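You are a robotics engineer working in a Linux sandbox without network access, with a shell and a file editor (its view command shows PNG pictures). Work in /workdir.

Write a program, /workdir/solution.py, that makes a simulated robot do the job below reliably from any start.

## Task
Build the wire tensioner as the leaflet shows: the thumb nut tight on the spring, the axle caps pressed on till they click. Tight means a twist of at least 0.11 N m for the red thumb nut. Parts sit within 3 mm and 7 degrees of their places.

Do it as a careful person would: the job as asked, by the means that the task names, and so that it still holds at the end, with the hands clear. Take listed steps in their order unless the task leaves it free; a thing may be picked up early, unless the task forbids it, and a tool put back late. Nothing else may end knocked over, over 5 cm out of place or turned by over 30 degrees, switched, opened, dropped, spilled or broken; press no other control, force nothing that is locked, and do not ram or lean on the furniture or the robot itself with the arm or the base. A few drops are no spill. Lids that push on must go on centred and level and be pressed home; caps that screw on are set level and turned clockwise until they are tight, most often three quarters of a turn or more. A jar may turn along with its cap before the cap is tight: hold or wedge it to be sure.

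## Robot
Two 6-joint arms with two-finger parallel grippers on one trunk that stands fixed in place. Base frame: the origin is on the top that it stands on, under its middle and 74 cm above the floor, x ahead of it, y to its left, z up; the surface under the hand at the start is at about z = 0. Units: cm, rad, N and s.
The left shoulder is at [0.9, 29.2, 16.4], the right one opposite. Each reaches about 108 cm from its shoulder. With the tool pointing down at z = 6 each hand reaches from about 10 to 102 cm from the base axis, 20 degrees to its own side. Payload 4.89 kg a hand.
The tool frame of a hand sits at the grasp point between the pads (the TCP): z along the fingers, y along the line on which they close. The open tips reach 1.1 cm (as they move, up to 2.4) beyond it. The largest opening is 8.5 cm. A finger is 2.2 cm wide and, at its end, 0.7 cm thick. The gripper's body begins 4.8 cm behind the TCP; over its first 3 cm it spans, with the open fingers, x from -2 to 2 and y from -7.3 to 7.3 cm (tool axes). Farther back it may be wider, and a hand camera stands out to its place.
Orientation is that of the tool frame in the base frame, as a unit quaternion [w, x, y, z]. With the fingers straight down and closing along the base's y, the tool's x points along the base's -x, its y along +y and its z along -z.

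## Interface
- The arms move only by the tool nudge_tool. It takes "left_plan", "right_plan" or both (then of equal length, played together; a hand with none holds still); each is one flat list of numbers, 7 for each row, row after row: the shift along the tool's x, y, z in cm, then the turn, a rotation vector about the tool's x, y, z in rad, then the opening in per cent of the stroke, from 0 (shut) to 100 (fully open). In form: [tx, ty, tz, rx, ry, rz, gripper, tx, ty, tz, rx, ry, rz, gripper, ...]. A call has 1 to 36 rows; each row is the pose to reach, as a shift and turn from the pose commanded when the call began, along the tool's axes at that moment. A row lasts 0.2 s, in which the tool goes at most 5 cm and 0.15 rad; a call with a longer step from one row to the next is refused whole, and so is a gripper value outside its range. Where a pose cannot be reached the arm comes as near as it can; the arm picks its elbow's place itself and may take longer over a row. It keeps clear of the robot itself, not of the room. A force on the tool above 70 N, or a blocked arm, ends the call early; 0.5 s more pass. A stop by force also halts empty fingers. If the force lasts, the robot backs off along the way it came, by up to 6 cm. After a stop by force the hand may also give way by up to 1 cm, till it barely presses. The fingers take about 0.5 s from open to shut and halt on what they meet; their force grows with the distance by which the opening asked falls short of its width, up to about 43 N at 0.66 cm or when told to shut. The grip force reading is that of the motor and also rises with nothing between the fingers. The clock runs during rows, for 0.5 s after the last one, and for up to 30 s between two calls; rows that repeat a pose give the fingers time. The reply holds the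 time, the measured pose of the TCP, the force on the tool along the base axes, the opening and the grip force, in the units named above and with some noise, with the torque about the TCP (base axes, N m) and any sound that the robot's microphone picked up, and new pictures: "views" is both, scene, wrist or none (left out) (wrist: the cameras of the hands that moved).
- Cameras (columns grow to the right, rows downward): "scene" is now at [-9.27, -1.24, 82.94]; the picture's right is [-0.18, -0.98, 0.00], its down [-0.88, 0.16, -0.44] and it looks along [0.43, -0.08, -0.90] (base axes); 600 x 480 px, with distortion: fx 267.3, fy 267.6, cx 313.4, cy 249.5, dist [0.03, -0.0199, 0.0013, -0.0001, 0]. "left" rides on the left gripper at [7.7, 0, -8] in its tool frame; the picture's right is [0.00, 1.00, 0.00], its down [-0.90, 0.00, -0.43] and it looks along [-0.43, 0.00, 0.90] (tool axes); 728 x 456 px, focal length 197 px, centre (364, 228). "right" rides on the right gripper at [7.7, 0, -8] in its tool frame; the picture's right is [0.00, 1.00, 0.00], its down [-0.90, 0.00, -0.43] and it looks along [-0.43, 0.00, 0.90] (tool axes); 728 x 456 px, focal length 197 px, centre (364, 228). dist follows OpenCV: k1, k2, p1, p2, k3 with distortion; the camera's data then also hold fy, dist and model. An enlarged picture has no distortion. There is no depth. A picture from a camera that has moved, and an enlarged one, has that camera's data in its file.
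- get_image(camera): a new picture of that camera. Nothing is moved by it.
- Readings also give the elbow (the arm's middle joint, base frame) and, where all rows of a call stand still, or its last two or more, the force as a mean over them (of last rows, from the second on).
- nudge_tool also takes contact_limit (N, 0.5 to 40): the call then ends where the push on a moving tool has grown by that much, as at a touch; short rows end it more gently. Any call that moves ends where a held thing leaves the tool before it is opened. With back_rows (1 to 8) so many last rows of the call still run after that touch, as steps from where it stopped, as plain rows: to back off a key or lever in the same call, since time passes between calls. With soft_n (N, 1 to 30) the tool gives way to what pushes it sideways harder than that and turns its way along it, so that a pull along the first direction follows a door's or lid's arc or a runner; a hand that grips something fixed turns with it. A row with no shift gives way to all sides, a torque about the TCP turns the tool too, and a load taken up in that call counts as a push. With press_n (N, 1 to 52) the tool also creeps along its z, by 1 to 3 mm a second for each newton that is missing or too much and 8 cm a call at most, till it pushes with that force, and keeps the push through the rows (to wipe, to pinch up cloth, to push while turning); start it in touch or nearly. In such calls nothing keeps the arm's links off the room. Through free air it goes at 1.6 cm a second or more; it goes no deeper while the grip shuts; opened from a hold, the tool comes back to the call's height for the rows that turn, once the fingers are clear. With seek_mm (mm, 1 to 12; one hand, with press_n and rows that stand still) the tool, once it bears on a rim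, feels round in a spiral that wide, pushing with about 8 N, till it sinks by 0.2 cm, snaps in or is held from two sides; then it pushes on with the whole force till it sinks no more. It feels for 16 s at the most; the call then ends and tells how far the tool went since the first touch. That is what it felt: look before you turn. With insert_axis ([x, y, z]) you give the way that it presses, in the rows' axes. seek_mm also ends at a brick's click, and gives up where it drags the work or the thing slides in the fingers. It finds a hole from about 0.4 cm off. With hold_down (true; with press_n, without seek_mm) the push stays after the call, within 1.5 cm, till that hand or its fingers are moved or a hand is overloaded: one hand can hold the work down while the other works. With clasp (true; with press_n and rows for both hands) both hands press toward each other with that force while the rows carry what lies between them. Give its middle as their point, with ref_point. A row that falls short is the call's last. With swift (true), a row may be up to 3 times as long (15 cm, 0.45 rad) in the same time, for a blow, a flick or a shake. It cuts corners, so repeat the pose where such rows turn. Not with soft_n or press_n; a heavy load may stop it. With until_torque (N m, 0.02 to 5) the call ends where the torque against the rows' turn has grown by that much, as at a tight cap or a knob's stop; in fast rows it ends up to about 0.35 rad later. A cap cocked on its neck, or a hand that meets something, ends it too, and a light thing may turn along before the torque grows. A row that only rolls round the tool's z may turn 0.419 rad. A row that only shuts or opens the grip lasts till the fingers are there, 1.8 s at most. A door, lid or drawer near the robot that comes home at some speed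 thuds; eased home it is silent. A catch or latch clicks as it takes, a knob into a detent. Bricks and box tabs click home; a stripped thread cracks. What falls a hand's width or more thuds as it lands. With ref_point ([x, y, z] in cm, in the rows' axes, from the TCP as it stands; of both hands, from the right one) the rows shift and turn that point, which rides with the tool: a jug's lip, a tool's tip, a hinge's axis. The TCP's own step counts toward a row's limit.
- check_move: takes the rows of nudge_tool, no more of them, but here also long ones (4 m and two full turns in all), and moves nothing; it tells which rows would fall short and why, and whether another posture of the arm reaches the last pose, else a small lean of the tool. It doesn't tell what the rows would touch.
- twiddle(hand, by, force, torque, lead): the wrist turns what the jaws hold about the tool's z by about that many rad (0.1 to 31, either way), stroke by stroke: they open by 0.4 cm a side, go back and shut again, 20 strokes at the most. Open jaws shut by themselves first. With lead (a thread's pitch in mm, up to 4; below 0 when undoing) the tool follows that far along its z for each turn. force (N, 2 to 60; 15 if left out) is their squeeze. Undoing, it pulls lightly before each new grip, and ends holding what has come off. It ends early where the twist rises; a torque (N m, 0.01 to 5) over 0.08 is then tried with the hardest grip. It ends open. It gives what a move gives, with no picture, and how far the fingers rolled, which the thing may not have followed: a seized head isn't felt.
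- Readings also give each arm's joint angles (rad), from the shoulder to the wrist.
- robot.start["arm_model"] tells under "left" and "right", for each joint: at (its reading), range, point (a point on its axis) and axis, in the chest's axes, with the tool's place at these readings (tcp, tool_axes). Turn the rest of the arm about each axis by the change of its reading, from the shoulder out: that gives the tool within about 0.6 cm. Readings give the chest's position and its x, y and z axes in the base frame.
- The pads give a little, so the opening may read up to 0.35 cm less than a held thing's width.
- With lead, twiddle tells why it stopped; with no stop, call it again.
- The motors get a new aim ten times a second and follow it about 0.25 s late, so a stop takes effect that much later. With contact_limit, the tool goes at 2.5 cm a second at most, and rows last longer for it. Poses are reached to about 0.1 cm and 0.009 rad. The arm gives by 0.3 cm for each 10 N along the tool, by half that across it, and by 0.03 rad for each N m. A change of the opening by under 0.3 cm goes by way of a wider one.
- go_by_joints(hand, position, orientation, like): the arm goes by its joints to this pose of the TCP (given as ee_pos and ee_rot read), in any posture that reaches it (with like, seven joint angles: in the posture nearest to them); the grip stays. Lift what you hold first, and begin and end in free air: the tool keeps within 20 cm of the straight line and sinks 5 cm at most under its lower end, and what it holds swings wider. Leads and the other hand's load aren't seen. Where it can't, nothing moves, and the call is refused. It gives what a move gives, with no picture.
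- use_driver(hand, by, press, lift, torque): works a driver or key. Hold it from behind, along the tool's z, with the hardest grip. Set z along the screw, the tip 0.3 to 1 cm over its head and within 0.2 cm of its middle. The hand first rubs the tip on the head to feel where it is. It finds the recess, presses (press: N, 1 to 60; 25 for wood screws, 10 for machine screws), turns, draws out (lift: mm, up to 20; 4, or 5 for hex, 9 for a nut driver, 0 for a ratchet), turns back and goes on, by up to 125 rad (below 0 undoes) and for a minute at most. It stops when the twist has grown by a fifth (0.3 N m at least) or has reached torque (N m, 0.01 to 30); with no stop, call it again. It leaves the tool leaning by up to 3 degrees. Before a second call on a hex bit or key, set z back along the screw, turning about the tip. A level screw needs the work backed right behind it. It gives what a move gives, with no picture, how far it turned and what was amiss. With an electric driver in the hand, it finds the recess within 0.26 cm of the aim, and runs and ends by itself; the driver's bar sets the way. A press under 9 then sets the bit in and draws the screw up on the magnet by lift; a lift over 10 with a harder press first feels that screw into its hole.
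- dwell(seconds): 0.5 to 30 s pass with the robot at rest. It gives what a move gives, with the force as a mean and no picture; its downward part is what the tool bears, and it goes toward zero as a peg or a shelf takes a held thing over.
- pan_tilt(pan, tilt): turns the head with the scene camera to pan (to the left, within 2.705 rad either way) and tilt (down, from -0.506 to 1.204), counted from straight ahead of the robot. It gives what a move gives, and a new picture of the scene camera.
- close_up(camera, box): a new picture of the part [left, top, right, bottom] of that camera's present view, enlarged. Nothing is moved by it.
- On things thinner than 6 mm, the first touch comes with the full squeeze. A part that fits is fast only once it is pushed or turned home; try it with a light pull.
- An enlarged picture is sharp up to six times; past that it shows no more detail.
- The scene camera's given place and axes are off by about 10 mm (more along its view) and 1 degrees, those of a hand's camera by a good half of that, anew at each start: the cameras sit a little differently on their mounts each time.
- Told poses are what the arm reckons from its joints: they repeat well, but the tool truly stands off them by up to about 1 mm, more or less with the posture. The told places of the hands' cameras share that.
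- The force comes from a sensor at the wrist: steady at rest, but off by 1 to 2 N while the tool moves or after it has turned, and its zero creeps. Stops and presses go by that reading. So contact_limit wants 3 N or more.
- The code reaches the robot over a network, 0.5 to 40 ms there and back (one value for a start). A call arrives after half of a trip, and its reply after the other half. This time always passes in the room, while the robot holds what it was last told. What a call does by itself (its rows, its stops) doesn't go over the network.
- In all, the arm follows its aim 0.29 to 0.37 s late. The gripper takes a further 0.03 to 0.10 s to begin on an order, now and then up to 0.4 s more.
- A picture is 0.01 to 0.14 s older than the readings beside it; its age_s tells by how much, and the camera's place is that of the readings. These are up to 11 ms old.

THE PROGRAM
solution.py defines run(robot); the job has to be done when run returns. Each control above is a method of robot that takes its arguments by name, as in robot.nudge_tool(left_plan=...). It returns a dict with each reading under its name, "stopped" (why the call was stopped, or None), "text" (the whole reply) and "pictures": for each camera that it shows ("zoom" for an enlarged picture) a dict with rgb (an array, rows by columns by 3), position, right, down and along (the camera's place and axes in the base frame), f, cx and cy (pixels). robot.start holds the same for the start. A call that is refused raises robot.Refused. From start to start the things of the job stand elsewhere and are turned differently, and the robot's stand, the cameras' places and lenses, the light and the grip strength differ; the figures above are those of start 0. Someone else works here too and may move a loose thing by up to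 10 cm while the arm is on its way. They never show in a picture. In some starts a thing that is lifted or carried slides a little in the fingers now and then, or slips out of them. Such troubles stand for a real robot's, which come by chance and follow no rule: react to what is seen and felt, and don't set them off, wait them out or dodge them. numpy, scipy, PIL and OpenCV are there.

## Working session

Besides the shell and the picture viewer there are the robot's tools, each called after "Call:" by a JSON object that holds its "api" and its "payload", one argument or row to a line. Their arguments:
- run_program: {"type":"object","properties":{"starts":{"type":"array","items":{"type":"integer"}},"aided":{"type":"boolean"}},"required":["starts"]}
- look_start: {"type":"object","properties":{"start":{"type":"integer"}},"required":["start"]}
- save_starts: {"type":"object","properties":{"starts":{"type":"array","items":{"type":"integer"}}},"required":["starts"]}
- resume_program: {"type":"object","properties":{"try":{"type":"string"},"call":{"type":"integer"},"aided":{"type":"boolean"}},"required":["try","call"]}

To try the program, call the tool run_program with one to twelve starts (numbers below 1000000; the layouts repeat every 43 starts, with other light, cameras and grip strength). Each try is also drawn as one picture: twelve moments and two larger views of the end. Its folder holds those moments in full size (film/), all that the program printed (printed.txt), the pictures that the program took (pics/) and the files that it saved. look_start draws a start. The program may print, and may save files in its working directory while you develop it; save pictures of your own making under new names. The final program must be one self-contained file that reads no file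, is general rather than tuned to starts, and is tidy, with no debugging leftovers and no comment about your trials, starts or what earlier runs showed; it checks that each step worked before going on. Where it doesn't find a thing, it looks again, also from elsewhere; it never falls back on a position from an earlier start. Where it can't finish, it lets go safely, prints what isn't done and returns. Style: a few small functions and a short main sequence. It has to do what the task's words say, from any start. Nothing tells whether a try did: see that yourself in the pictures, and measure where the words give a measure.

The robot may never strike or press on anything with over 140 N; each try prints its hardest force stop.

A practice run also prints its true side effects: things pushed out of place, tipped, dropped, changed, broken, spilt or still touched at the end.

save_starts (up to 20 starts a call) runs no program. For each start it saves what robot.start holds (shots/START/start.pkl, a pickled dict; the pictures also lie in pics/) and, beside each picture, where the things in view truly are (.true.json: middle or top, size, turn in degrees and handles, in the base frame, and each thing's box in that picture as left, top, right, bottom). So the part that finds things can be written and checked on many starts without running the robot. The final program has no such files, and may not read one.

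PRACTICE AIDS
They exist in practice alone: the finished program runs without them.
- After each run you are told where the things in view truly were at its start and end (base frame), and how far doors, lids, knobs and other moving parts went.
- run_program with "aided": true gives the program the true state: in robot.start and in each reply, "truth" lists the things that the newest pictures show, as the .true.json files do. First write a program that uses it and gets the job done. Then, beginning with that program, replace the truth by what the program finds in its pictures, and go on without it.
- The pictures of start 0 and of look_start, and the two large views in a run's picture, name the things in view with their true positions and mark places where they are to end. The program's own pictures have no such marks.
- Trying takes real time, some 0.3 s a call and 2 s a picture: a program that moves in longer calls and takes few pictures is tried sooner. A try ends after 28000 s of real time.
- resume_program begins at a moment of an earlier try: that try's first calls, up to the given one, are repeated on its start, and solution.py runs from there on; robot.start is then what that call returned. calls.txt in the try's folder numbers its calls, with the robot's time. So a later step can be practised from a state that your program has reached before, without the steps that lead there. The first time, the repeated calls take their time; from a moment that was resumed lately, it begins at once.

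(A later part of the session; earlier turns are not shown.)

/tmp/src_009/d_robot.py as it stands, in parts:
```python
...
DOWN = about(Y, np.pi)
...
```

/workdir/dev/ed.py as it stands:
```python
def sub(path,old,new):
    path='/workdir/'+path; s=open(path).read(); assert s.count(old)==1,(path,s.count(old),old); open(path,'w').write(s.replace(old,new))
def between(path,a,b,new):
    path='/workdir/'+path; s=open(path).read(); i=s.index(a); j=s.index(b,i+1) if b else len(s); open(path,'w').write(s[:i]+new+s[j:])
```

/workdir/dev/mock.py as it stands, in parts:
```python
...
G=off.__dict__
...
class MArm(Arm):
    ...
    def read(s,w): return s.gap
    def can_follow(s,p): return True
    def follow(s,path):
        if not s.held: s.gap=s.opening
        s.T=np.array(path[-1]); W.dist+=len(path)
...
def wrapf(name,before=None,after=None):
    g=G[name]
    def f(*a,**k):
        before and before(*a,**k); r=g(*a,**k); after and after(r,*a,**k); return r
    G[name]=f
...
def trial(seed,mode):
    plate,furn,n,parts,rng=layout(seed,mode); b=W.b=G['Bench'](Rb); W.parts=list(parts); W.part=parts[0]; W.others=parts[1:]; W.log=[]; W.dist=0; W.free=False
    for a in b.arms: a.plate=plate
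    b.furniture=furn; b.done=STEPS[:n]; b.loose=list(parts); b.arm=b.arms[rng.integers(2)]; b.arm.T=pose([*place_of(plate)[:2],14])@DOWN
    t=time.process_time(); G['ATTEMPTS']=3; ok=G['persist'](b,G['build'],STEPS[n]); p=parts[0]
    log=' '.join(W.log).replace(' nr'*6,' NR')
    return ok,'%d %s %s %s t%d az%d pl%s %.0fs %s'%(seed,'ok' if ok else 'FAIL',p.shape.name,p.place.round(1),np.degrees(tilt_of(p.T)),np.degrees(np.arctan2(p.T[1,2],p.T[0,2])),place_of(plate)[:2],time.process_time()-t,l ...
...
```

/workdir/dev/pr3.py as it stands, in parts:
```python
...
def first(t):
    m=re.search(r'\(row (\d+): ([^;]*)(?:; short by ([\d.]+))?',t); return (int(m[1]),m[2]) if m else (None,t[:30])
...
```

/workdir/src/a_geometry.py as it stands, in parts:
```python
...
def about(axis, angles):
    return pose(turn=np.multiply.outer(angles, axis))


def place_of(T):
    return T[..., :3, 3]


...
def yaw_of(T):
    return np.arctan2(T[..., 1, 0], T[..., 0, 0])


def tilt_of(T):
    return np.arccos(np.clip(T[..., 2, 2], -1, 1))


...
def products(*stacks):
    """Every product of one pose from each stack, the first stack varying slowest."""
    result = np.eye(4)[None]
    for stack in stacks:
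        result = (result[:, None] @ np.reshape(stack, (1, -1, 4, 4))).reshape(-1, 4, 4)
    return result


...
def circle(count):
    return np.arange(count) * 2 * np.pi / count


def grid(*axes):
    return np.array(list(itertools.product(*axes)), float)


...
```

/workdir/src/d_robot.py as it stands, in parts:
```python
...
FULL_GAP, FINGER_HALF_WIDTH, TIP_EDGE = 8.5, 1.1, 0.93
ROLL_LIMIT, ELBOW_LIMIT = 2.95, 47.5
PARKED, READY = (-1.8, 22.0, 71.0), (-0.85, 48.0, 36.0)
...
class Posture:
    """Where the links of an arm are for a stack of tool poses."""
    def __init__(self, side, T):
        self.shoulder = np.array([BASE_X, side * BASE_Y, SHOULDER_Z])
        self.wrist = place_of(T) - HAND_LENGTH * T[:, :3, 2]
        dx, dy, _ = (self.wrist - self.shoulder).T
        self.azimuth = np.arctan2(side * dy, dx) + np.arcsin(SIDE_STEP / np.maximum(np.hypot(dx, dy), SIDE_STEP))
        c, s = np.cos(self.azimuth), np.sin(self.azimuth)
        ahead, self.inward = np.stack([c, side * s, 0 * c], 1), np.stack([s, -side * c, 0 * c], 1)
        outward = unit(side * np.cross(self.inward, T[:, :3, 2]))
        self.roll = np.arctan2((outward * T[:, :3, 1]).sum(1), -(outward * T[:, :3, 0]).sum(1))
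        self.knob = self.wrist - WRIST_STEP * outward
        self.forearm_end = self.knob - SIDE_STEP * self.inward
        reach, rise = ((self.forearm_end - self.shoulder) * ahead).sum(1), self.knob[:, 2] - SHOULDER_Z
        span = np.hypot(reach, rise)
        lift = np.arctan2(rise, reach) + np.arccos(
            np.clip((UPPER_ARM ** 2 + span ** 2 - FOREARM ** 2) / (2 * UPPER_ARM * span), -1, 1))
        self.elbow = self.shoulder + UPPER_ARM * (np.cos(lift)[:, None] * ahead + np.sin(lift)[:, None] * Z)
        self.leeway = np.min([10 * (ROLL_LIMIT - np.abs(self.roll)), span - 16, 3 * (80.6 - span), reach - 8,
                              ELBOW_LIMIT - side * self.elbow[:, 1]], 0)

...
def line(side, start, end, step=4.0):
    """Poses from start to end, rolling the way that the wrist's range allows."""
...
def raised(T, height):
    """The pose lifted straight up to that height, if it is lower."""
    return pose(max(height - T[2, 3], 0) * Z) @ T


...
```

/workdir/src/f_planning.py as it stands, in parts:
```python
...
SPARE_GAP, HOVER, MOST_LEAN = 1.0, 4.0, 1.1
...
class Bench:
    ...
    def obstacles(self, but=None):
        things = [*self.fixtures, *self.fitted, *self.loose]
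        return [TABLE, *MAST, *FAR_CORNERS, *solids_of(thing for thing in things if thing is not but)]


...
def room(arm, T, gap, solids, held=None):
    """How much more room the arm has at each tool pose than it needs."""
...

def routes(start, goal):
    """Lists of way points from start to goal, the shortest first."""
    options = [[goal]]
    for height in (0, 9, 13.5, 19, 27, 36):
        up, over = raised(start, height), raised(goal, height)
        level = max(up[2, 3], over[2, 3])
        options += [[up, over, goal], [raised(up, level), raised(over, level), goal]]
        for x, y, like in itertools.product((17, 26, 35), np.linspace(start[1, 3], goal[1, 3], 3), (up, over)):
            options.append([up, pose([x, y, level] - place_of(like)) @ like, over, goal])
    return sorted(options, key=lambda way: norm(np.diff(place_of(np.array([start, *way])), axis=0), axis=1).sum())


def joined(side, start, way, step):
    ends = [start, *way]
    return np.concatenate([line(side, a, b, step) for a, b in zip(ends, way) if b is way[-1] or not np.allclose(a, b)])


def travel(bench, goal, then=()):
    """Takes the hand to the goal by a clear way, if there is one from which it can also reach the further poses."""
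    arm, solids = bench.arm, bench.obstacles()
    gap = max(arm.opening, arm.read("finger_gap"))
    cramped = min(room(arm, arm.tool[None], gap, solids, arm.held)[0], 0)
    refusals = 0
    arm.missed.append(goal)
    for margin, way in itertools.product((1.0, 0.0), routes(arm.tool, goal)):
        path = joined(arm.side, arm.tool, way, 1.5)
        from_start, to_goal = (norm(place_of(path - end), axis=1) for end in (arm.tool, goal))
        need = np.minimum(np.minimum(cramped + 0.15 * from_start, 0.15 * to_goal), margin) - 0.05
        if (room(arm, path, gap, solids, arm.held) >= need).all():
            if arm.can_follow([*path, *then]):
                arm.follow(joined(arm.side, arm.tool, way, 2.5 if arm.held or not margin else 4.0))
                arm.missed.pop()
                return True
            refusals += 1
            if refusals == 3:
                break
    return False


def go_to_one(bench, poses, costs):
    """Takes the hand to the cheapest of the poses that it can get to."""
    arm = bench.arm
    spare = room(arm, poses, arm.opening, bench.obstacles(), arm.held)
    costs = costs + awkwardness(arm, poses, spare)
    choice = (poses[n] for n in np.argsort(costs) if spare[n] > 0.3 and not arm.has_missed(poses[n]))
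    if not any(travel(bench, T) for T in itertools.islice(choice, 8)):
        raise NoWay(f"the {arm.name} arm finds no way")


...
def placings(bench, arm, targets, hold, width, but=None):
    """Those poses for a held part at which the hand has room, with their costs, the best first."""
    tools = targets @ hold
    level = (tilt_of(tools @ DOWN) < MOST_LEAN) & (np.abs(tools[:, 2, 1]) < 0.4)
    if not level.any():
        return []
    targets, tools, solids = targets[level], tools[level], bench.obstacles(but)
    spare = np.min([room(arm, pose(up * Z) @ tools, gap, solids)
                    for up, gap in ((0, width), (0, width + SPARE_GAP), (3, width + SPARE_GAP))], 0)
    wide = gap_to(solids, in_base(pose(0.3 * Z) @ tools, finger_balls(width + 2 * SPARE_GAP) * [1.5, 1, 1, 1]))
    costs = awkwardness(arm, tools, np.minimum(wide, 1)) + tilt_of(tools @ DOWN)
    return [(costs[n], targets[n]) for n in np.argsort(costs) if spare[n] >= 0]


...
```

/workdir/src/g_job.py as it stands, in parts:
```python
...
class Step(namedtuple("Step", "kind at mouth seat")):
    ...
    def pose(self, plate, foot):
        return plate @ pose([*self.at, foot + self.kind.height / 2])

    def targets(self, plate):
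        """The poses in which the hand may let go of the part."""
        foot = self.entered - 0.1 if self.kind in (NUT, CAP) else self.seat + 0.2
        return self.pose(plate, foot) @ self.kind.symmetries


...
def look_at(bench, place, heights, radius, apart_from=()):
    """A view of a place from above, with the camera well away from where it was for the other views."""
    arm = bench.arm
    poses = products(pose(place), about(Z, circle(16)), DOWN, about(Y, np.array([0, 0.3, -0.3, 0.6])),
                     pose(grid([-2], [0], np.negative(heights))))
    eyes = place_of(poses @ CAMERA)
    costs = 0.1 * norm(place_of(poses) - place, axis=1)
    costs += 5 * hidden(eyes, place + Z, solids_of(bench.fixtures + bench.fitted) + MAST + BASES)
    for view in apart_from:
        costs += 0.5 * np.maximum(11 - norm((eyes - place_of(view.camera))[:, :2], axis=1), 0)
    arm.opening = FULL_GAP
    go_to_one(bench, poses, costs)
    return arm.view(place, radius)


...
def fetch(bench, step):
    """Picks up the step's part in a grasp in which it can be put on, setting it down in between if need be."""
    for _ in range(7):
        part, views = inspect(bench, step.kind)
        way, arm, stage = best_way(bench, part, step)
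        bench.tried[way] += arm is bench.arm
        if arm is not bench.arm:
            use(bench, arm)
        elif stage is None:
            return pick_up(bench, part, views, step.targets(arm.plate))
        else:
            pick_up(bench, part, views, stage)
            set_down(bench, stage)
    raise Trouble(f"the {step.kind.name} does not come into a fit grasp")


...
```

View /tmp/o.png

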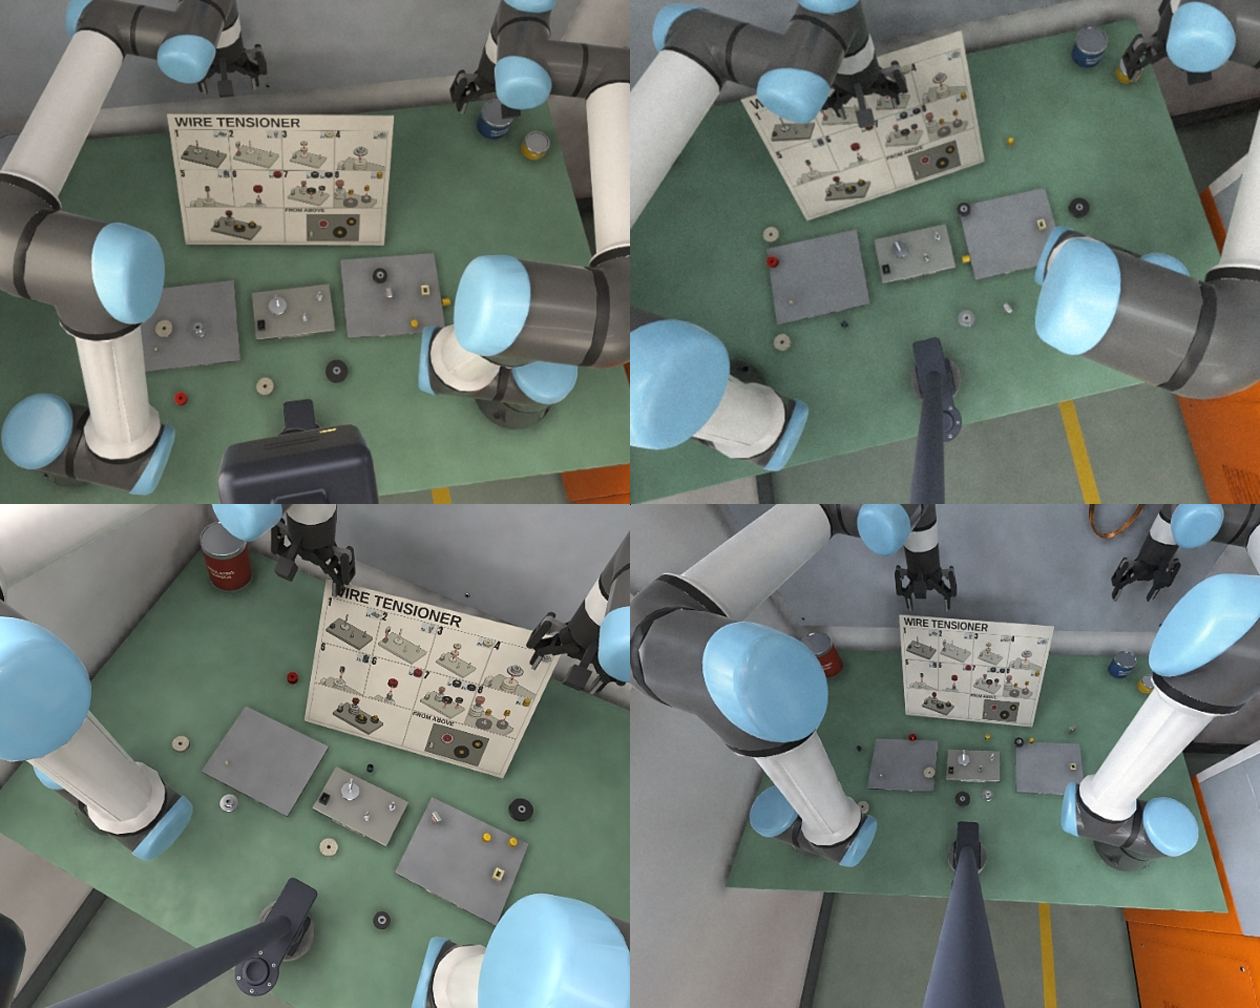

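```bash
cd /workdir/dev && python3 - <<'E'
from ed import *
between('src/f_planning.py','def routes(start, goal):','def go_to_one',
'''def routes(start, goal):
    """Lists of way points from start to goal, the shortest first."""
    options = [[goal]]
    for height in (0, 9, 13.5, 19, 27, 36):
        up, over = raised(start, height), raised(goal, height)
        level = max(up[2, 3], over[2, 3])
        options += [[up, over, goal], [raised(up, level), raised(over, level), goal]]
        for x, y in grid((17, 26, 35), np.linspace(start[1, 3], goal[1, 3], 3) * 0.8):
            between = [pose([x, y, level], yaw_of(T @ DOWN) * Z) @ DOWN for T in (up, over)]
            options += [[up, *some, over, goal] for some in (between[:1], between[1:], between)]
    return sorted(options, key=lambda way: norm(np.diff(place_of(np.array([start, *way])), axis=0), axis=1).sum())


def joined(side, start, way, step):
    ends = [start, *way]
    return np.concatenate([line(side, a, b, step) for a, b in zip(ends, way) if b is way[-1] or not np.allclose(a, b)])


def clear_routes(bench, goal):
    """The clear routes to the goal, roomy ones first, each with the length of step that suits it."""
    arm, solids, tight = bench.arm, bench.obstacles(), []
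    gap = max(arm.opening, arm.read("finger_gap"))
    at_start, at_goal = room(arm, np.array([arm.tool, goal]), gap, solids, arm.held)
    for way in routes(arm.tool, goal) if at_goal > -0.05 else []:
        path = joined(arm.side, arm.tool, way, 1.5)
        from_start, to_goal = (norm(place_of(path - end), axis=1) for end in (arm.tool, goal))
        need = np.minimum(min(at_start, 0) + 0.15 * from_start, 0.15 * to_goal)
        spare = room(arm, path, gap, solids, arm.held) + 0.05
        if (spare >= np.minimum(need, 1)).all():
            yield way, 2.5 if arm.held else 4.0
        elif (spare >= np.minimum(need, 0)).all():
            tight.append((way, 2.0))
    yield from tight


def travel(bench, goal, then=()):
    """Takes the hand to the goal by a clear way, if there is one from which it can also reach the further poses."""
    arm = bench.arm
    arm.missed.append(goal)
    for way, step in itertools.islice(clear_routes(bench, goal), 3):
        if arm.can_follow([*joined(arm.side, arm.tool, way, 1.5), *then]):
            arm.follow(joined(arm.side, arm.tool, way, step))
            arm.missed.pop()
            return True
    return False


''')
sub('src/f_planning.py','for up, gap in ((0, width), (0, width + SPARE_GAP), (3, width + SPARE_GAP))]','for up, gap in ((0, width), (0, width + SPARE_GAP), (7, width + SPARE_GAP))]')
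sub('src/g_job.py','''    poses = products(pose(place), about(Z, circle(16)), DOWN, about(Y, np.array([0, 0.3, -0.3, 0.6])),
                     pose(grid([-2], [0], np.negative(heights))))
''','''    leans = pose(turn=grid([0, -0.5, 0.5], [0, 0.3, -0.3, 0.6, 0.9], [0]))
    poses = products(pose(place), about(Z, circle(16)), DOWN, leans, pose(grid([-2], [0], [-7, -10, -14, -20])))
''') if 0 else None
sub('src/g_job.py','''    poses = products(pose(place), about(Z, circle(16)), DOWN, about(Y, np.array([0, 0.3, -0.3, 0.6])),
                     pose(grid([-2], [0], np.negative(heights))))
''','''    leans = pose(turn=grid([0, -0.5, 0.5], [0, 0.3, -0.3, 0.6, 0.9], [0]))
    poses = products(pose(place), about(Z, circle(16)), DOWN, leans, pose(grid([-2], [0], np.negative(heights))))
''')
E
(for s in 27 37 35; do timeout 150 python3 -u mock.py $s $((s+1)) hard; done > /tmp/m1.txt) & (for s in 57 42 55; do timeout 100 python3 -u mock.py $s $((s+1)) hard; done;  for s in 14 37; do timeout 100 python3 -u mock.py $s $((s+1)) odd; done) > /tmp/m2.txt; wait; cat /tmp/m1.txt /tmp/m2.txt | sed 's/np.float64//g' | cut -c1-220
```

```text
27 ok felt pad [ 8.3 -7.6  0.4] t0 az0 pl[17.  4.] 8s >r nr nr p0/l0
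37 ok axle cap [ 26.6 -16.4   0.7] t89 az-15 pl[17.  4.] 9s stage8 p90/l15 p59/l29
57 ok felt pad [19.2 15.4  1.2] t28 az-91 pl[17.  4.] 3s p14/l13
55 ok pressure disc [27.3 47.5  0.6] t0 az0 pl[27.  9.] 5s nr nr p30/l29
14 ok axle cap [-2.2 20.8  0.8] t180 az84 pl[17.  9.] 19s >r stage8 p149/l29 p59/l29
37 ok axle cap [  3.5 -13.4   0.8] t180 az74 pl[17.  4.] 35s nr nr stage8 p150/l30 nr nr [there is no way to carry the axle cap] p59/l30
```

```bash
cd /workdir/dev && cat > mk4.py <<'E'
import mock
from mock import *
t0=time.time()
def bw(r,b,part,step):
    pl=next(G['plans'](b,r[1],part,step.targets(r[1].plate) if r[2] is None else r[2])); T=part.T@pl.hold
    print('%.0f way'%(time.time()-t0),r[0],'lean %d'%np.degrees(tilt_of(T@DOWN)),'wrist',Posture(r[1].side,T[None]).wrist.round(0),'cost %.1f'%pl.cost)
wrapf('best_way',None,bw)
wrapf('use',lambda b,a:b.arm is a or print('use',a.name))
wrapf('travel',None,lambda r,b,goal,**k:print('%.0f  '%(time.time()-t0),r,place_of(goal).round(0),'lean %d'%np.degrees(tilt_of(goal@DOWN)),'wrist',Posture(b.arm.side,goal[None]).wrist.round(0)))
print(trial(int(sys.argv[1]),sys.argv[2]))
E
timeout 60 python3 -u mk4.py 35 hard > /tmp/m1.txt & timeout 60 python3 -u mk4.py 42 hard > /tmp/m2.txt; wait; head -14 /tmp/m1.txt; echo; head -14 /tmp/m2.txt
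```

```text
use left
0   True [28.  3. 36.] lean 0 wrist [[28.  3. 60.]]
1   True [ -7. -33.   6.] lean 33 wrist [[ -9. -20.  26.]]
4   True [ -5. -31.   8.] lean 33 wrist [[ -8. -18.  29.]]
16 way ('right', 0) lean 44 wrist [[-23. -36.  20.]] cost 6.3
use right
18   True [28. -3. 36.] lean 0 wrist [[28. -3. 60.]]
22   False [-10. -40.   5.] lean 34 wrist [[-23. -45.  25.]]
26   False [-10. -39.   6.] lean 33 wrist [[-20. -47.  26.]]
30   False [-11. -38.   5.] lean 34 wrist [[-24. -38.  25.]]
35   False [-11. -40.   8.] lean 33 wrist [[-22. -48.  29.]]
39   False [-11. -38.   4.] lean 44 wrist [[-27. -43.  22.]]
42   False [-11. -36.   4.] lean 44 wrist [[-28. -34.  22.]]
46   False [ -8. -31.   3.] lean 51 wrist [[-15. -14.  18.]]

use right
0   True [28. -3. 36.] lean 0 wrist [[28. -3. 60.]]
0   True [-5. 31.  6.] lean 33 wrist [[-7. 18. 26.]]
4   False [-1. 32.  7.] lean 33 wrist [[-3. 19. 27.]]
4   True [-3. 30. 10.] lean 33 wrist [[-10.  19.  30.]]
17 way ('left', 0) lean 59 wrist [[-21.  23.  15.]] cost 7.3
use left
19   True [28.  3. 36.] lean 0 wrist [[28.  3. 60.]]
22   False [-8. 36.  5.] lean 44 wrist [[-25.  41.  22.]]
26   False [-8. 33.  5.] lean 44 wrist [[-25.  32.  22.]]
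29   False [-7. 31.  5.] lean 44 wrist [[-22.  23.  22.]]
32   False [-5. 30.  5.] lean 44 wrist [[-16.  17.  22.]]
35   False [-2. 28.  3.] lean 51 wrist [[-2. 10. 18.]]
38   False [-5. 29.  3.] lean 51 wrist [[-12.  11.  18.]]
```

```bash
cd /workdir/dev && python3 - <<'E'
from ed import *
sub('src/d_robot.py','''ELBOW_LIMIT - side * self.elbow[:, 1]], 0)''','''ELBOW_LIMIT - side * self.elbow[:, 1], 20 * (self.azimuth - REARMOST)], 0)''')
sub('src/d_robot.py','ROLL_LIMIT, ELBOW_LIMIT = 2.95, 47.5','ROLL_LIMIT, ELBOW_LIMIT, REARMOST = 2.95, 47.5, -1.9')
sub('src/g_job.py','bench.tried[way] += arm is bench.arm','bench.tried[way] += 1 if arm is bench.arm else 0.5')
E
timeout 100 python3 -u mock.py 35 36 hard | cut -c1-200 & timeout 100 python3 -u mock.py 42 43 hard | cut -c1-200; wait; cd .. && ./mk.sh
```

```text
42 FAIL thumb nut [-2.2 35.2  0.6] t0 az0 pl[17.  9.] 66s >r nr [there is no way to take the thumb nut] [there is no way to take the thumb nut] [there is no way to take the thumb nut]
35 FAIL large pulley [ -5.  -37.5   0.6] t0 az0 pl[17. -1.] 68s >l [there is no way to take the large pulley] nr [there is no way to take the large pulley] [there is no way to take the large pulley]
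```

Call:
{"api": "run_program", "payload": {
  "starts": [19,1,14,0,15,2,4,18],
  "aided": true
}}

```text
start 19: the program ran to its end; ended at 1016 s after 617 calls; force stops 0; side effects: none; picture: runs/015_start19/film.png
truly, at the start (base frame, cm): felt pad middle [12.7, 6.1, 0.5], turned -40.0 degrees; felt pad middle [26.6, 25.0, 1.3], turned -13.0 degrees; pressure disc middle [25.9, 18.3, 1.4], turned -169.0 degrees; large wire pulley middle [13.9, -8.2, 0.6], turned 139.0 degrees; small wire pulley middle [32.5, -19.7, 1.4], turned 137.0 degrees; wire guide middle [27.8, -20.6, 2.6], turned 93.0 degrees; red thumb nut middle [12.3, 22.4, 0.7], turned 86.0 degrees; axle cap middle [21.4, -25.0, 1.6], turned 61.0 degrees; axle cap middle [25.5, -32.5, 0.7], turned -174.0 degrees; tensioner leaflet middle [51.8, -2.1, 13.3], turned -97.0 degrees; grease tin middle [66.0, -51.0, 3.0], turned -78.0 degrees; flux tin middle [59.0, -59.0, 1.8], turned -78.0 degrees; pulley board middle [28.4, -21.6, 1.1], turned -93.0 degrees
truly, at the end (base frame, cm): felt pad middle [28.4, 2.0, 2.6], turned -59.0 degrees; felt pad middle [28.5, 1.9, 3.5], turned -23.0 degrees; pressure disc middle [28.4, 1.9, 4.6], turned 175.0 degrees; brake spring middle [28.5, 1.8, 6.1], turned 47.0 degrees; large wire pulley middle [25.2, -3.2, 3.0], turned 41.0 degrees; small wire pulley middle [29.1, -6.7, 3.0], turned 158.0 degrees; wire guide middle [24.6, 5.6, 3.4], turned 88.0 degrees; red thumb nut middle [28.4, 2.0, 7.6], turned 34.0 degrees; axle cap middle [25.1, -3.2, 4.5], turned 69.0 degrees; axle cap middle [32.1, -18.0, 1.5], turned 159.0 degrees; tensioner plate middle [27.0, -1.0, 4.1], turned -91.0 degrees; tensioner leaflet middle [51.8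, -2.1, 13.3], turned -97.0 degrees; pulley board middle [28.4, -21.6, 1.1], turned -93.0 degrees; brake board middle [27.0, 20.5, 0.8], turned -90.0 degrees
setback: the fingers did not shut on the felt pad as they should
setback: the felt pad does not sit in its place
setback: the axle cap does not come into a fit grasp
setback: the fingers did not shut on the axle cap as they should
setback: the fingers did not shut on the axle cap as they should
setback: the fingers did not shut on the axle cap as they should
setback: the fingers did not shut on the axle cap as they should
setback: the fingers did not shut on the axle cap as they should
setback: the fingers did not shut on the axle cap as they should
not done: axle cap

start 1: the program ran to its end; ended at 3161 s after 493 calls; force stops 1, the hardest at 70 N; side effects: none; picture: runs/015_start1/film.png
truly, at the start (base frame, cm): felt pad middle [20.6, 27.1, 1.3], turned 140.0 degrees; felt pad middle [-4.1, 16.6, 0.5], turned 20.0 degrees; pressure disc middle [25.8, 12.8, 1.4], turned 143.0 degrees; brake spring middle [19.3, 12.2, 1.7], turned 35.0 degrees; large wire pulley middle [24.7, -40.4, 0.6], turned -180.0 degrees; small wire pulley middle [10.8, -25.1, 1.4], turned 161.0 degrees; wire guide middle [20.9, -18.1, 2.6], turned 81.0 degrees; red thumb nut middle [-0.6, -8.3, 0.7], turned -137.0 degrees; axle cap middle [28.6, -30.4, 0.8], turned 92.0 degrees; tensioner leaflet middle [43.5, 1.2, 13.3], turned -97.0 degrees; grease tin middle [56.0, -51.0, 3.0], turned -78.0 degrees; flux tin middle [49.0, -59.0, 1.8], turned -78.0 degrees; pulley board middle [16.8, -23.6, 1.1], turned -89.0 degrees
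truly, at the end (base frame, cm): felt pad middle [23.9, 4.2, 2.6], turned 125.0 degrees; felt pad middle [23.9, 4.2, 3.5], turned -35.0 degrees; pressure disc middle [23.9, 4.2, 4.6], turned 123.0 degrees; brake spring middle [23.9, 4.0, 6.1], turned -72.0 degrees; large wire pulley middle [24.7, -40.4, 0.6], turned -180.0 degrees; small wire pulley middle [10.8, -25.1, 1.4], turned 161.0 degrees; wire guide middle [21.5, 8.8, 3.4], turned 72.0 degrees; red thumb nut middle [24.0, 4.2, 7.6], turned -45.0 degrees; axle cap middle [28.6, -30.4, 0.8], turned 92.0 degrees; tensioner leaflet middle [43.5, 1.2, 13.3], turned -97.0 degrees; tensioner plate middle [21.7, 1.8, 4.1], turned -108.0 degrees; brake board middle [19.2, 21.9, 0.8], turned -87.0 degrees
setback: there is no way to carry the thumb nut
setback: the plate is not where it was
setback: the thumb nut does not come tight
setback: the thumb nut does not come tight
setback: the thumb nut does not come tight
setback: the thumb nut does not come tight
setback: the thumb nut does not come tight
not done: thumb nut, large pulley, small pulley, axle cap, axle cap

start 14: the program ran to its end; ended at 719 s after 383 calls; force stops 0; side effects: none; picture: runs/015_start14/film.png
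truly, at the start (base frame, cm): felt pad middle [23.1, 25.0, 1.3], turned 122.0 degrees; felt pad middle [42.8, 41.0, 0.5], turned -160.0 degrees; pressure disc middle [5.1, 29.0, 0.6], turned 128.0 degrees; brake spring middle [12.0, 15.5, 0.9], turned -23.0 degrees; large wire pulley middle [31.4, -17.1, 1.4], turned -45.0 degrees; small wire pulley middle [24.7, -2.5, 1.4], turned 100.0 degrees; wire guide middle [38.8, -9.8, 1.8], turned 159.0 degrees; red thumb nut middle [23.7, 46.7, 0.7], turned -8.0 degrees; axle cap middle [18.6, 9.9, 0.8], turned -172.0 degrees; axle cap middle [12.1, -28.1, 0.8], turned -158.0 degrees; tensioner leaflet middle [53.2, 9.9, 13.3], turned -90.0 degrees; varnish tin middle [64.0, 62.0, 6.0], turned -78.0 degrees; brake board middle [27.5, 30.0, 0.8], turned -92.0 degrees; pulley board middle [26.4, -12.3, 1.1], turned -88.0 degrees; tensioner plate middle [27.0, 9.0, 4.1], turned -90.0 degrees
truly, at the end (base frame, cm): felt pad middle [28.5, 12.0, 2.6], turned 118.0 degrees; felt pad middle [28.5, 12.0, 3.5], turned 144.0 degrees; pressure disc middle [28.5, 12.0, 4.6], turned 102.0 degrees; brake spring middle [28.4, 12.0, 6.1], turned -37.0 degrees; large wire pulley middle [25.2, 6.8, 3.0], turned -19.0 degrees; small wire pulley middle [29.2, 3.4, 3.0], turned 83.0 degrees; wire guide middle [24.7, 15.6, 3.4], turned -90.0 degrees; red thumb nut middle [28.4, 12.0, 7.6], turned -45.0 degrees; axle cap middle [29.2, 3.4, 4.5], turned -167.0 degrees; axle cap middle [25.2, 6.8, 4.5], turned -123.0 degrees; pulley board middle [26.4, -12.3, 1.1], turned -88.0 degrees; tensioner plate middle [27.0, 9.0, 4.1], turned -90.0 degrees; tensioner leaflet middle [53.2, 9.9, 13.3], turned -90.0 degrees
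the wire tensioner is built

start 0: the program ran to its end; ended at 781 s after 432 calls; force stops 0; side effects: none; picture: runs/015_start0/film.png
truly, at the start (base frame, cm): felt pad middle [25.3, 31.4, 1.3], turned -178.0 degrees; felt pad middle [14.8, 30.5, 0.9], turned 4.0 degrees; pressure disc middle [48.1, 27.7, 0.6], turned -47.0 degrees; brake spring middle [38.2, 2.9, 0.9], turned 117.0 degrees; large wire pulley middle [16.5, -27.9, 1.2], turned 49.0 degrees; small wire pulley middle [21.8, -16.5, 1.4], turned 126.0 degrees; wire guide middle [27.7, -21.6, 2.6], turned 92.0 degrees; red thumb nut middle [16.9, 4.6, 0.7], turned 128.0 degrees; tensioner leaflet middle [53.1, -2.6, 13.3], turned -97.0 degrees; grease tin middle [66.0, -51.0, 3.0], turned -78.0 degrees; flux tin middle [59.0, -59.0, 1.8], turned -78.0 degrees; pulley board middle [25.9, -20.9, 1.1], turned -91.0 degrees; tensioner plate middle [27.0, -1.0, 4.1], turned -90.0 degrees
truly, at the end (base frame, cm): felt pad middle [28.4, 2.1, 3.5], turned 167.0 degrees; felt pad middle [28.4, 2.1, 2.6], turned -32.0 degrees; pressure disc middle [28.4, 2.0, 4.6], turned -100.0 degrees; brake spring middle [28.4, 2.2, 6.1], turned 106.0 degrees; large wire pulley middle [25.2, -3.1, 3.0], turned 109.0 degrees; small wire pulley middle [29.3, -6.5, 3.0], turned 71.0 degrees; wire guide middle [24.6, 5.7, 3.4], turned 91.0 degrees; red thumb nut middle [28.4, 2.1, 7.6], turned 105.0 degrees; axle cap middle [29.2, -6.5, 4.5], turned 86.0 degrees; axle cap middle [25.2, -3.1, 4.5], turned -100.0 degrees; tensioner plate middle [27.0, -0.9, 4.1], turned -90.0 degrees; tensioner leaflet middle [53.1, -2.6, 13.3], turned -97.0 degrees; pulley board middle [25.9, -20.9,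 1.1], turned -91.0 degrees; brake board middle [25.3, 21.9, 0.8], turned -86.0 degrees
the wire tensioner is built

start 15: the program ran to its end; ended at 788 s after 432 calls; force stops 0; side effects: none; picture: runs/015_start15/film.png
truly, at the start (base frame, cm): felt pad middle [21.8, 35.9, 1.1], turned -141.0 degrees; felt pad middle [13.1, 7.7, 0.5], turned -164.0 degrees; pressure disc middle [9.2, 23.1, 0.6], turned 171.0 degrees; brake spring middle [43.8, 32.6, 0.9], turned -140.0 degrees; large wire pulley middle [16.0, -24.6, 1.1], turned -31.0 degrees; small wire pulley middle [16.1, 1.9, 0.6], turned -68.0 degrees; red thumb nut middle [15.5, 33.9, 0.7], turned 35.0 degrees; axle cap middle [34.6, -24.5, 1.6], turned 64.0 degrees; tensioner leaflet middle [51.7, 1.6, 13.3], turned -95.0 degrees; grease tin middle [66.0, -46.0, 3.0], turned -78.0 degrees; flux tin middle [59.0, -54.0, 1.8], turned -78.0 degrees; tensioner plate middle [27.0, 4.0, 4.1], turned -90.0 degrees; brake board middle [27.0, 25.5, 0.8], turned -90.0 degrees
truly, at the end (base frame, cm): felt pad middle [28.3, 7.1, 3.5], turned -165.0 degrees; felt pad middle [28.3, 7.0, 2.6], turned -97.0 degrees; pressure disc middle [28.3, 7.1, 4.6], turned 154.0 degrees; brake spring middle [28.3, 7.0, 6.1], turned -174.0 degrees; large wire pulley middle [25.2, 1.8, 3.0], turned -26.0 degrees; small wire pulley middle [29.2, -1.6, 3.0], turned 47.0 degrees; wire guide middle [24.5, 10.6, 3.4], turned 90.0 degrees; red thumb nut middle [28.3, 7.0, 7.6], turned -21.0 degrees; axle cap middle [25.2, 1.8, 4.5], turned 117.0 degrees; axle cap middle [29.2, -1.6, 4.5], turned 79.0 degrees; tensioner plate middle [27.0, 4.0, 4.1], turned -90.0 degrees; tensioner leaflet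 middle [51.7, 1.6, 13.3], turned -95.0 degrees; pulley board middle [24.8, -17.2, 1.1], turned -79.0 degrees
setback: the spring has been moved
the wire tensioner is built

start 2: the program ran to its end; ended at 707 s after 390 calls; force stops 0; side effects: none; picture: runs/015_start2/film.png
truly, at the start (base frame, cm): felt pad middle [26.7, 27.3, 1.3], turned 99.0 degrees; felt pad middle [38.2, 28.3, 0.5], turned 59.0 degrees; pressure disc middle [26.1, 15.7, 1.4], turned -32.0 degrees; brake spring middle [11.5, 19.5, 0.9], turned 93.0 degrees; large wire pulley middle [22.2, -16.7, 1.4], turned -3.0 degrees; small wire pulley middle [37.2, -27.7, 1.1], turned 135.0 degrees; wire guide middle [31.2, -29.7, 2.6], turned 158.0 degrees; red thumb nut middle [7.7, 7.5, 0.7], turned -20.0 degrees; axle cap middle [14.0, -9.2, 0.8], turned 53.0 degrees; axle cap middle [12.1, -4.2, 0.8], turned -123.0 degrees; tensioner leaflet middle [53.8, 0.3, 13.3], turned -93.0 degrees; grease tin middle [66.0, -51.0, 3.0], turned -78.0 degrees; varnish tin middle [64.0, 52.0, 6.0], turned -78.0 degrees; flux tin middle [59.0, -59.0, 1.8], turned -78.0 degrees; pulley board middle [26.8, -24.6, 1.1], turned -75.0 degrees
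truly, at the end (base frame, cm): felt pad middle [28.5, 2.0, 3.5], turned 88.0 degrees; felt pad middle [28.4, 2.0, 2.6], turned 54.0 degrees; pressure disc middle [28.4, 2.0, 4.6], turned -47.0 degrees; brake spring middle [28.6, 2.0, 6.1], turned 68.0 degrees; large wire pulley middle [25.2, -3.2, 3.0], turned -18.0 degrees; small wire pulley middle [29.2, -6.6, 3.0], turned -117.0 degrees; wire guide middle [24.7, 5.6, 3.4], turned -90.0 degrees; red thumb nut middle [28.4, 2.0, 7.6], turned -78.0 degrees; axle cap middle [25.2, -3.2, 4.5], turned 71.0 degrees; axle cap middle [29.2, -6.6, 4.5], turned -110.0 degrees; tensioner plate middle [27.0, -1.0, 4.1], turned -90.0 degrees; tensioner leaflet middle [53.8, 0.3, 13.3], turned -93.0 degrees; pulley board middle [26.8, -24.6, 1.1], turned -75.0 degrees; brake board middle [27.0, 20.5, 0.8], turned -90.0 degrees
the wire tensioner is built

start 4: the program ran to its end; ended at 244 s after 225 calls; force stops 1, the hardest at 70 N; side effects: none; picture: runs/015_start4/film.png
truly, at the start (base frame, cm): felt pad middle [11.3, -1.4, 0.5], turned 175.0 degrees; felt pad middle [-0.2, 21.7, 0.5], turned -173.0 degrees; pressure disc middle [9.5, 6.0, 0.6], turned 119.0 degrees; brake spring middle [24.3, 7.5, 1.7], turned 151.0 degrees; large wire pulley middle [30.8, -16.9, 1.2], turned -85.0 degrees; small wire pulley middle [7.1, -11.9, 0.6], turned 32.0 degrees; wire guide middle [18.1, -31.6, 2.6], turned -108.0 degrees; red thumb nut middle [31.0, 16.4, 1.5], turned -32.0 degrees; axle cap middle [32.0, -41.6, 0.8], turned -125.0 degrees; axle cap middle [24.8, -42.5, 0.8], turned 101.0 degrees; tensioner leaflet middle [47.6, -3.0, 13.3], turned -83.0 degrees; tensioner plate middle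 [22.0, -6.0, 4.1], turned -90.0 degrees; brake board middle [23.6, 17.3, 0.8], turned -84.0 degrees; pulley board middle [22.0, -27.5, 1.1], turned -90.0 degrees
truly, at the end (base frame, cm): felt pad middle [11.3, -1.4, 0.5], turned 175.0 degrees; felt pad middle [-0.2, 21.7, 0.5], turned -173.0 degrees; pressure disc middle [9.5, 6.0, 0.6], turned 119.0 degrees; brake spring middle [24.3, 7.5, 1.7], turned 151.0 degrees; large wire pulley middle [30.8, -16.9, 1.2], turned -85.0 degrees; small wire pulley middle [7.1, -11.9, 0.6], turned 32.0 degrees; wire guide middle [18.1, -31.6, 2.6], turned -108.0 degrees; red thumb nut middle [31.0, 16.4, 1.5], turned -32.0 degrees; axle cap middle [32.0, -41.6, 0.8], turned -125.0 degrees; axle cap middle [24.8, -42.5, 0.8], turned 101.0 degrees
setback: the left arm finds no way
setback: the left arm finds no way
setback: the right arm did not get there: it fell short
setback: the right arm did not get there: it fell short
setback: the right arm did not get there: it fell short
setback: the right arm did not get there: it fell short
setback: the right arm did not get there: it fell short
setback: the right arm did not get there: it fell short
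setback: the right arm did not get there: it fell short
not done: wire guide, felt pad, felt pad, pressure disc, spring, thumb nut, large pulley, small pulley, axle cap, axle cap

start 18: the program ran to its end; ended at 685 s after 379 calls; force stops 0; side effects: none; picture: runs/015_start18/film.png
truly, at the start (base frame, cm): felt pad middle [41.4, 23.4, 0.5], turned 9.0 degrees; felt pad middle [9.0, 7.3, 0.5], turned 90.0 degrees; pressure disc middle [23.0, 32.8, 0.6], turned -6.0 degrees; brake spring middle [46.2, 19.1, 0.9], turned -10.0 degrees; large wire pulley middle [25.4, -20.8, 1.4], turned -36.0 degrees; small wire pulley middle [9.8, -10.8, 0.6], turned 54.0 degrees; wire guide middle [35.1, -9.5, 1.8], turned -43.0 degrees; red thumb nut middle [10.9, -2.9, 0.7], turned -44.0 degrees; axle cap middle [26.3, -43.3, 0.8], turned 24.0 degrees; axle cap middle [36.4, -32.5, 0.8], turned -124.0 degrees; tensioner leaflet middle [51.6, -6.6, 13.3], turned -97.0 degrees; grease tin middle [66.0, -56.0, 3.0], turned -78.0 degrees; flux tin middle [59.0, -64.0, 1.8], turned -78.0 degrees; brake board middle [27.5, 14.1, 0.8], turned -86.0 degrees; pulley board middle [24.7, -29.5, 1.1], turned -90.0 degrees; varnish tin middle [64.0, 47.0, 6.0], turned -78.0 degrees
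truly, at the end (base frame, cm): felt pad middle [28.3, -3.0, 2.6], turned 6.0 degrees; felt pad middle [28.4, -3.1, 3.5], turned 64.0 degrees; pressure disc middle [28.3, -3.0, 4.6], turned -26.0 degrees; brake spring middle [28.2, -3.0, 6.1], turned -14.0 degrees; large wire pulley middle [25.1, -8.2, 3.0], turned -72.0 degrees; small wire pulley middle [29.2, -11.6, 3.0], turned -30.0 degrees; wire guide middle [24.5, 0.6, 3.4], turned -90.0 degrees; red thumb nut middle [28.4, -3.0, 7.6], turned -90.0 degrees; axle cap middle [29.2, -11.6, 4.5], turned 39.0 degrees; axle cap middle [25.2, -8.2, 4.5], turned -120.0 degrees; tensioner plate middle [27.0, -6.0, 4.1], turned -90.0 degrees; tensioner leaflet middle [51.6, -6.6, 13.3], turned -97.0 degrees; brake board middle [27.5, 14.1, 0.8], turned -86.0 degrees; pulley board middle [24.7, -29.5, 1.1], turned -90.0 degrees
the wire tensioner is built
```

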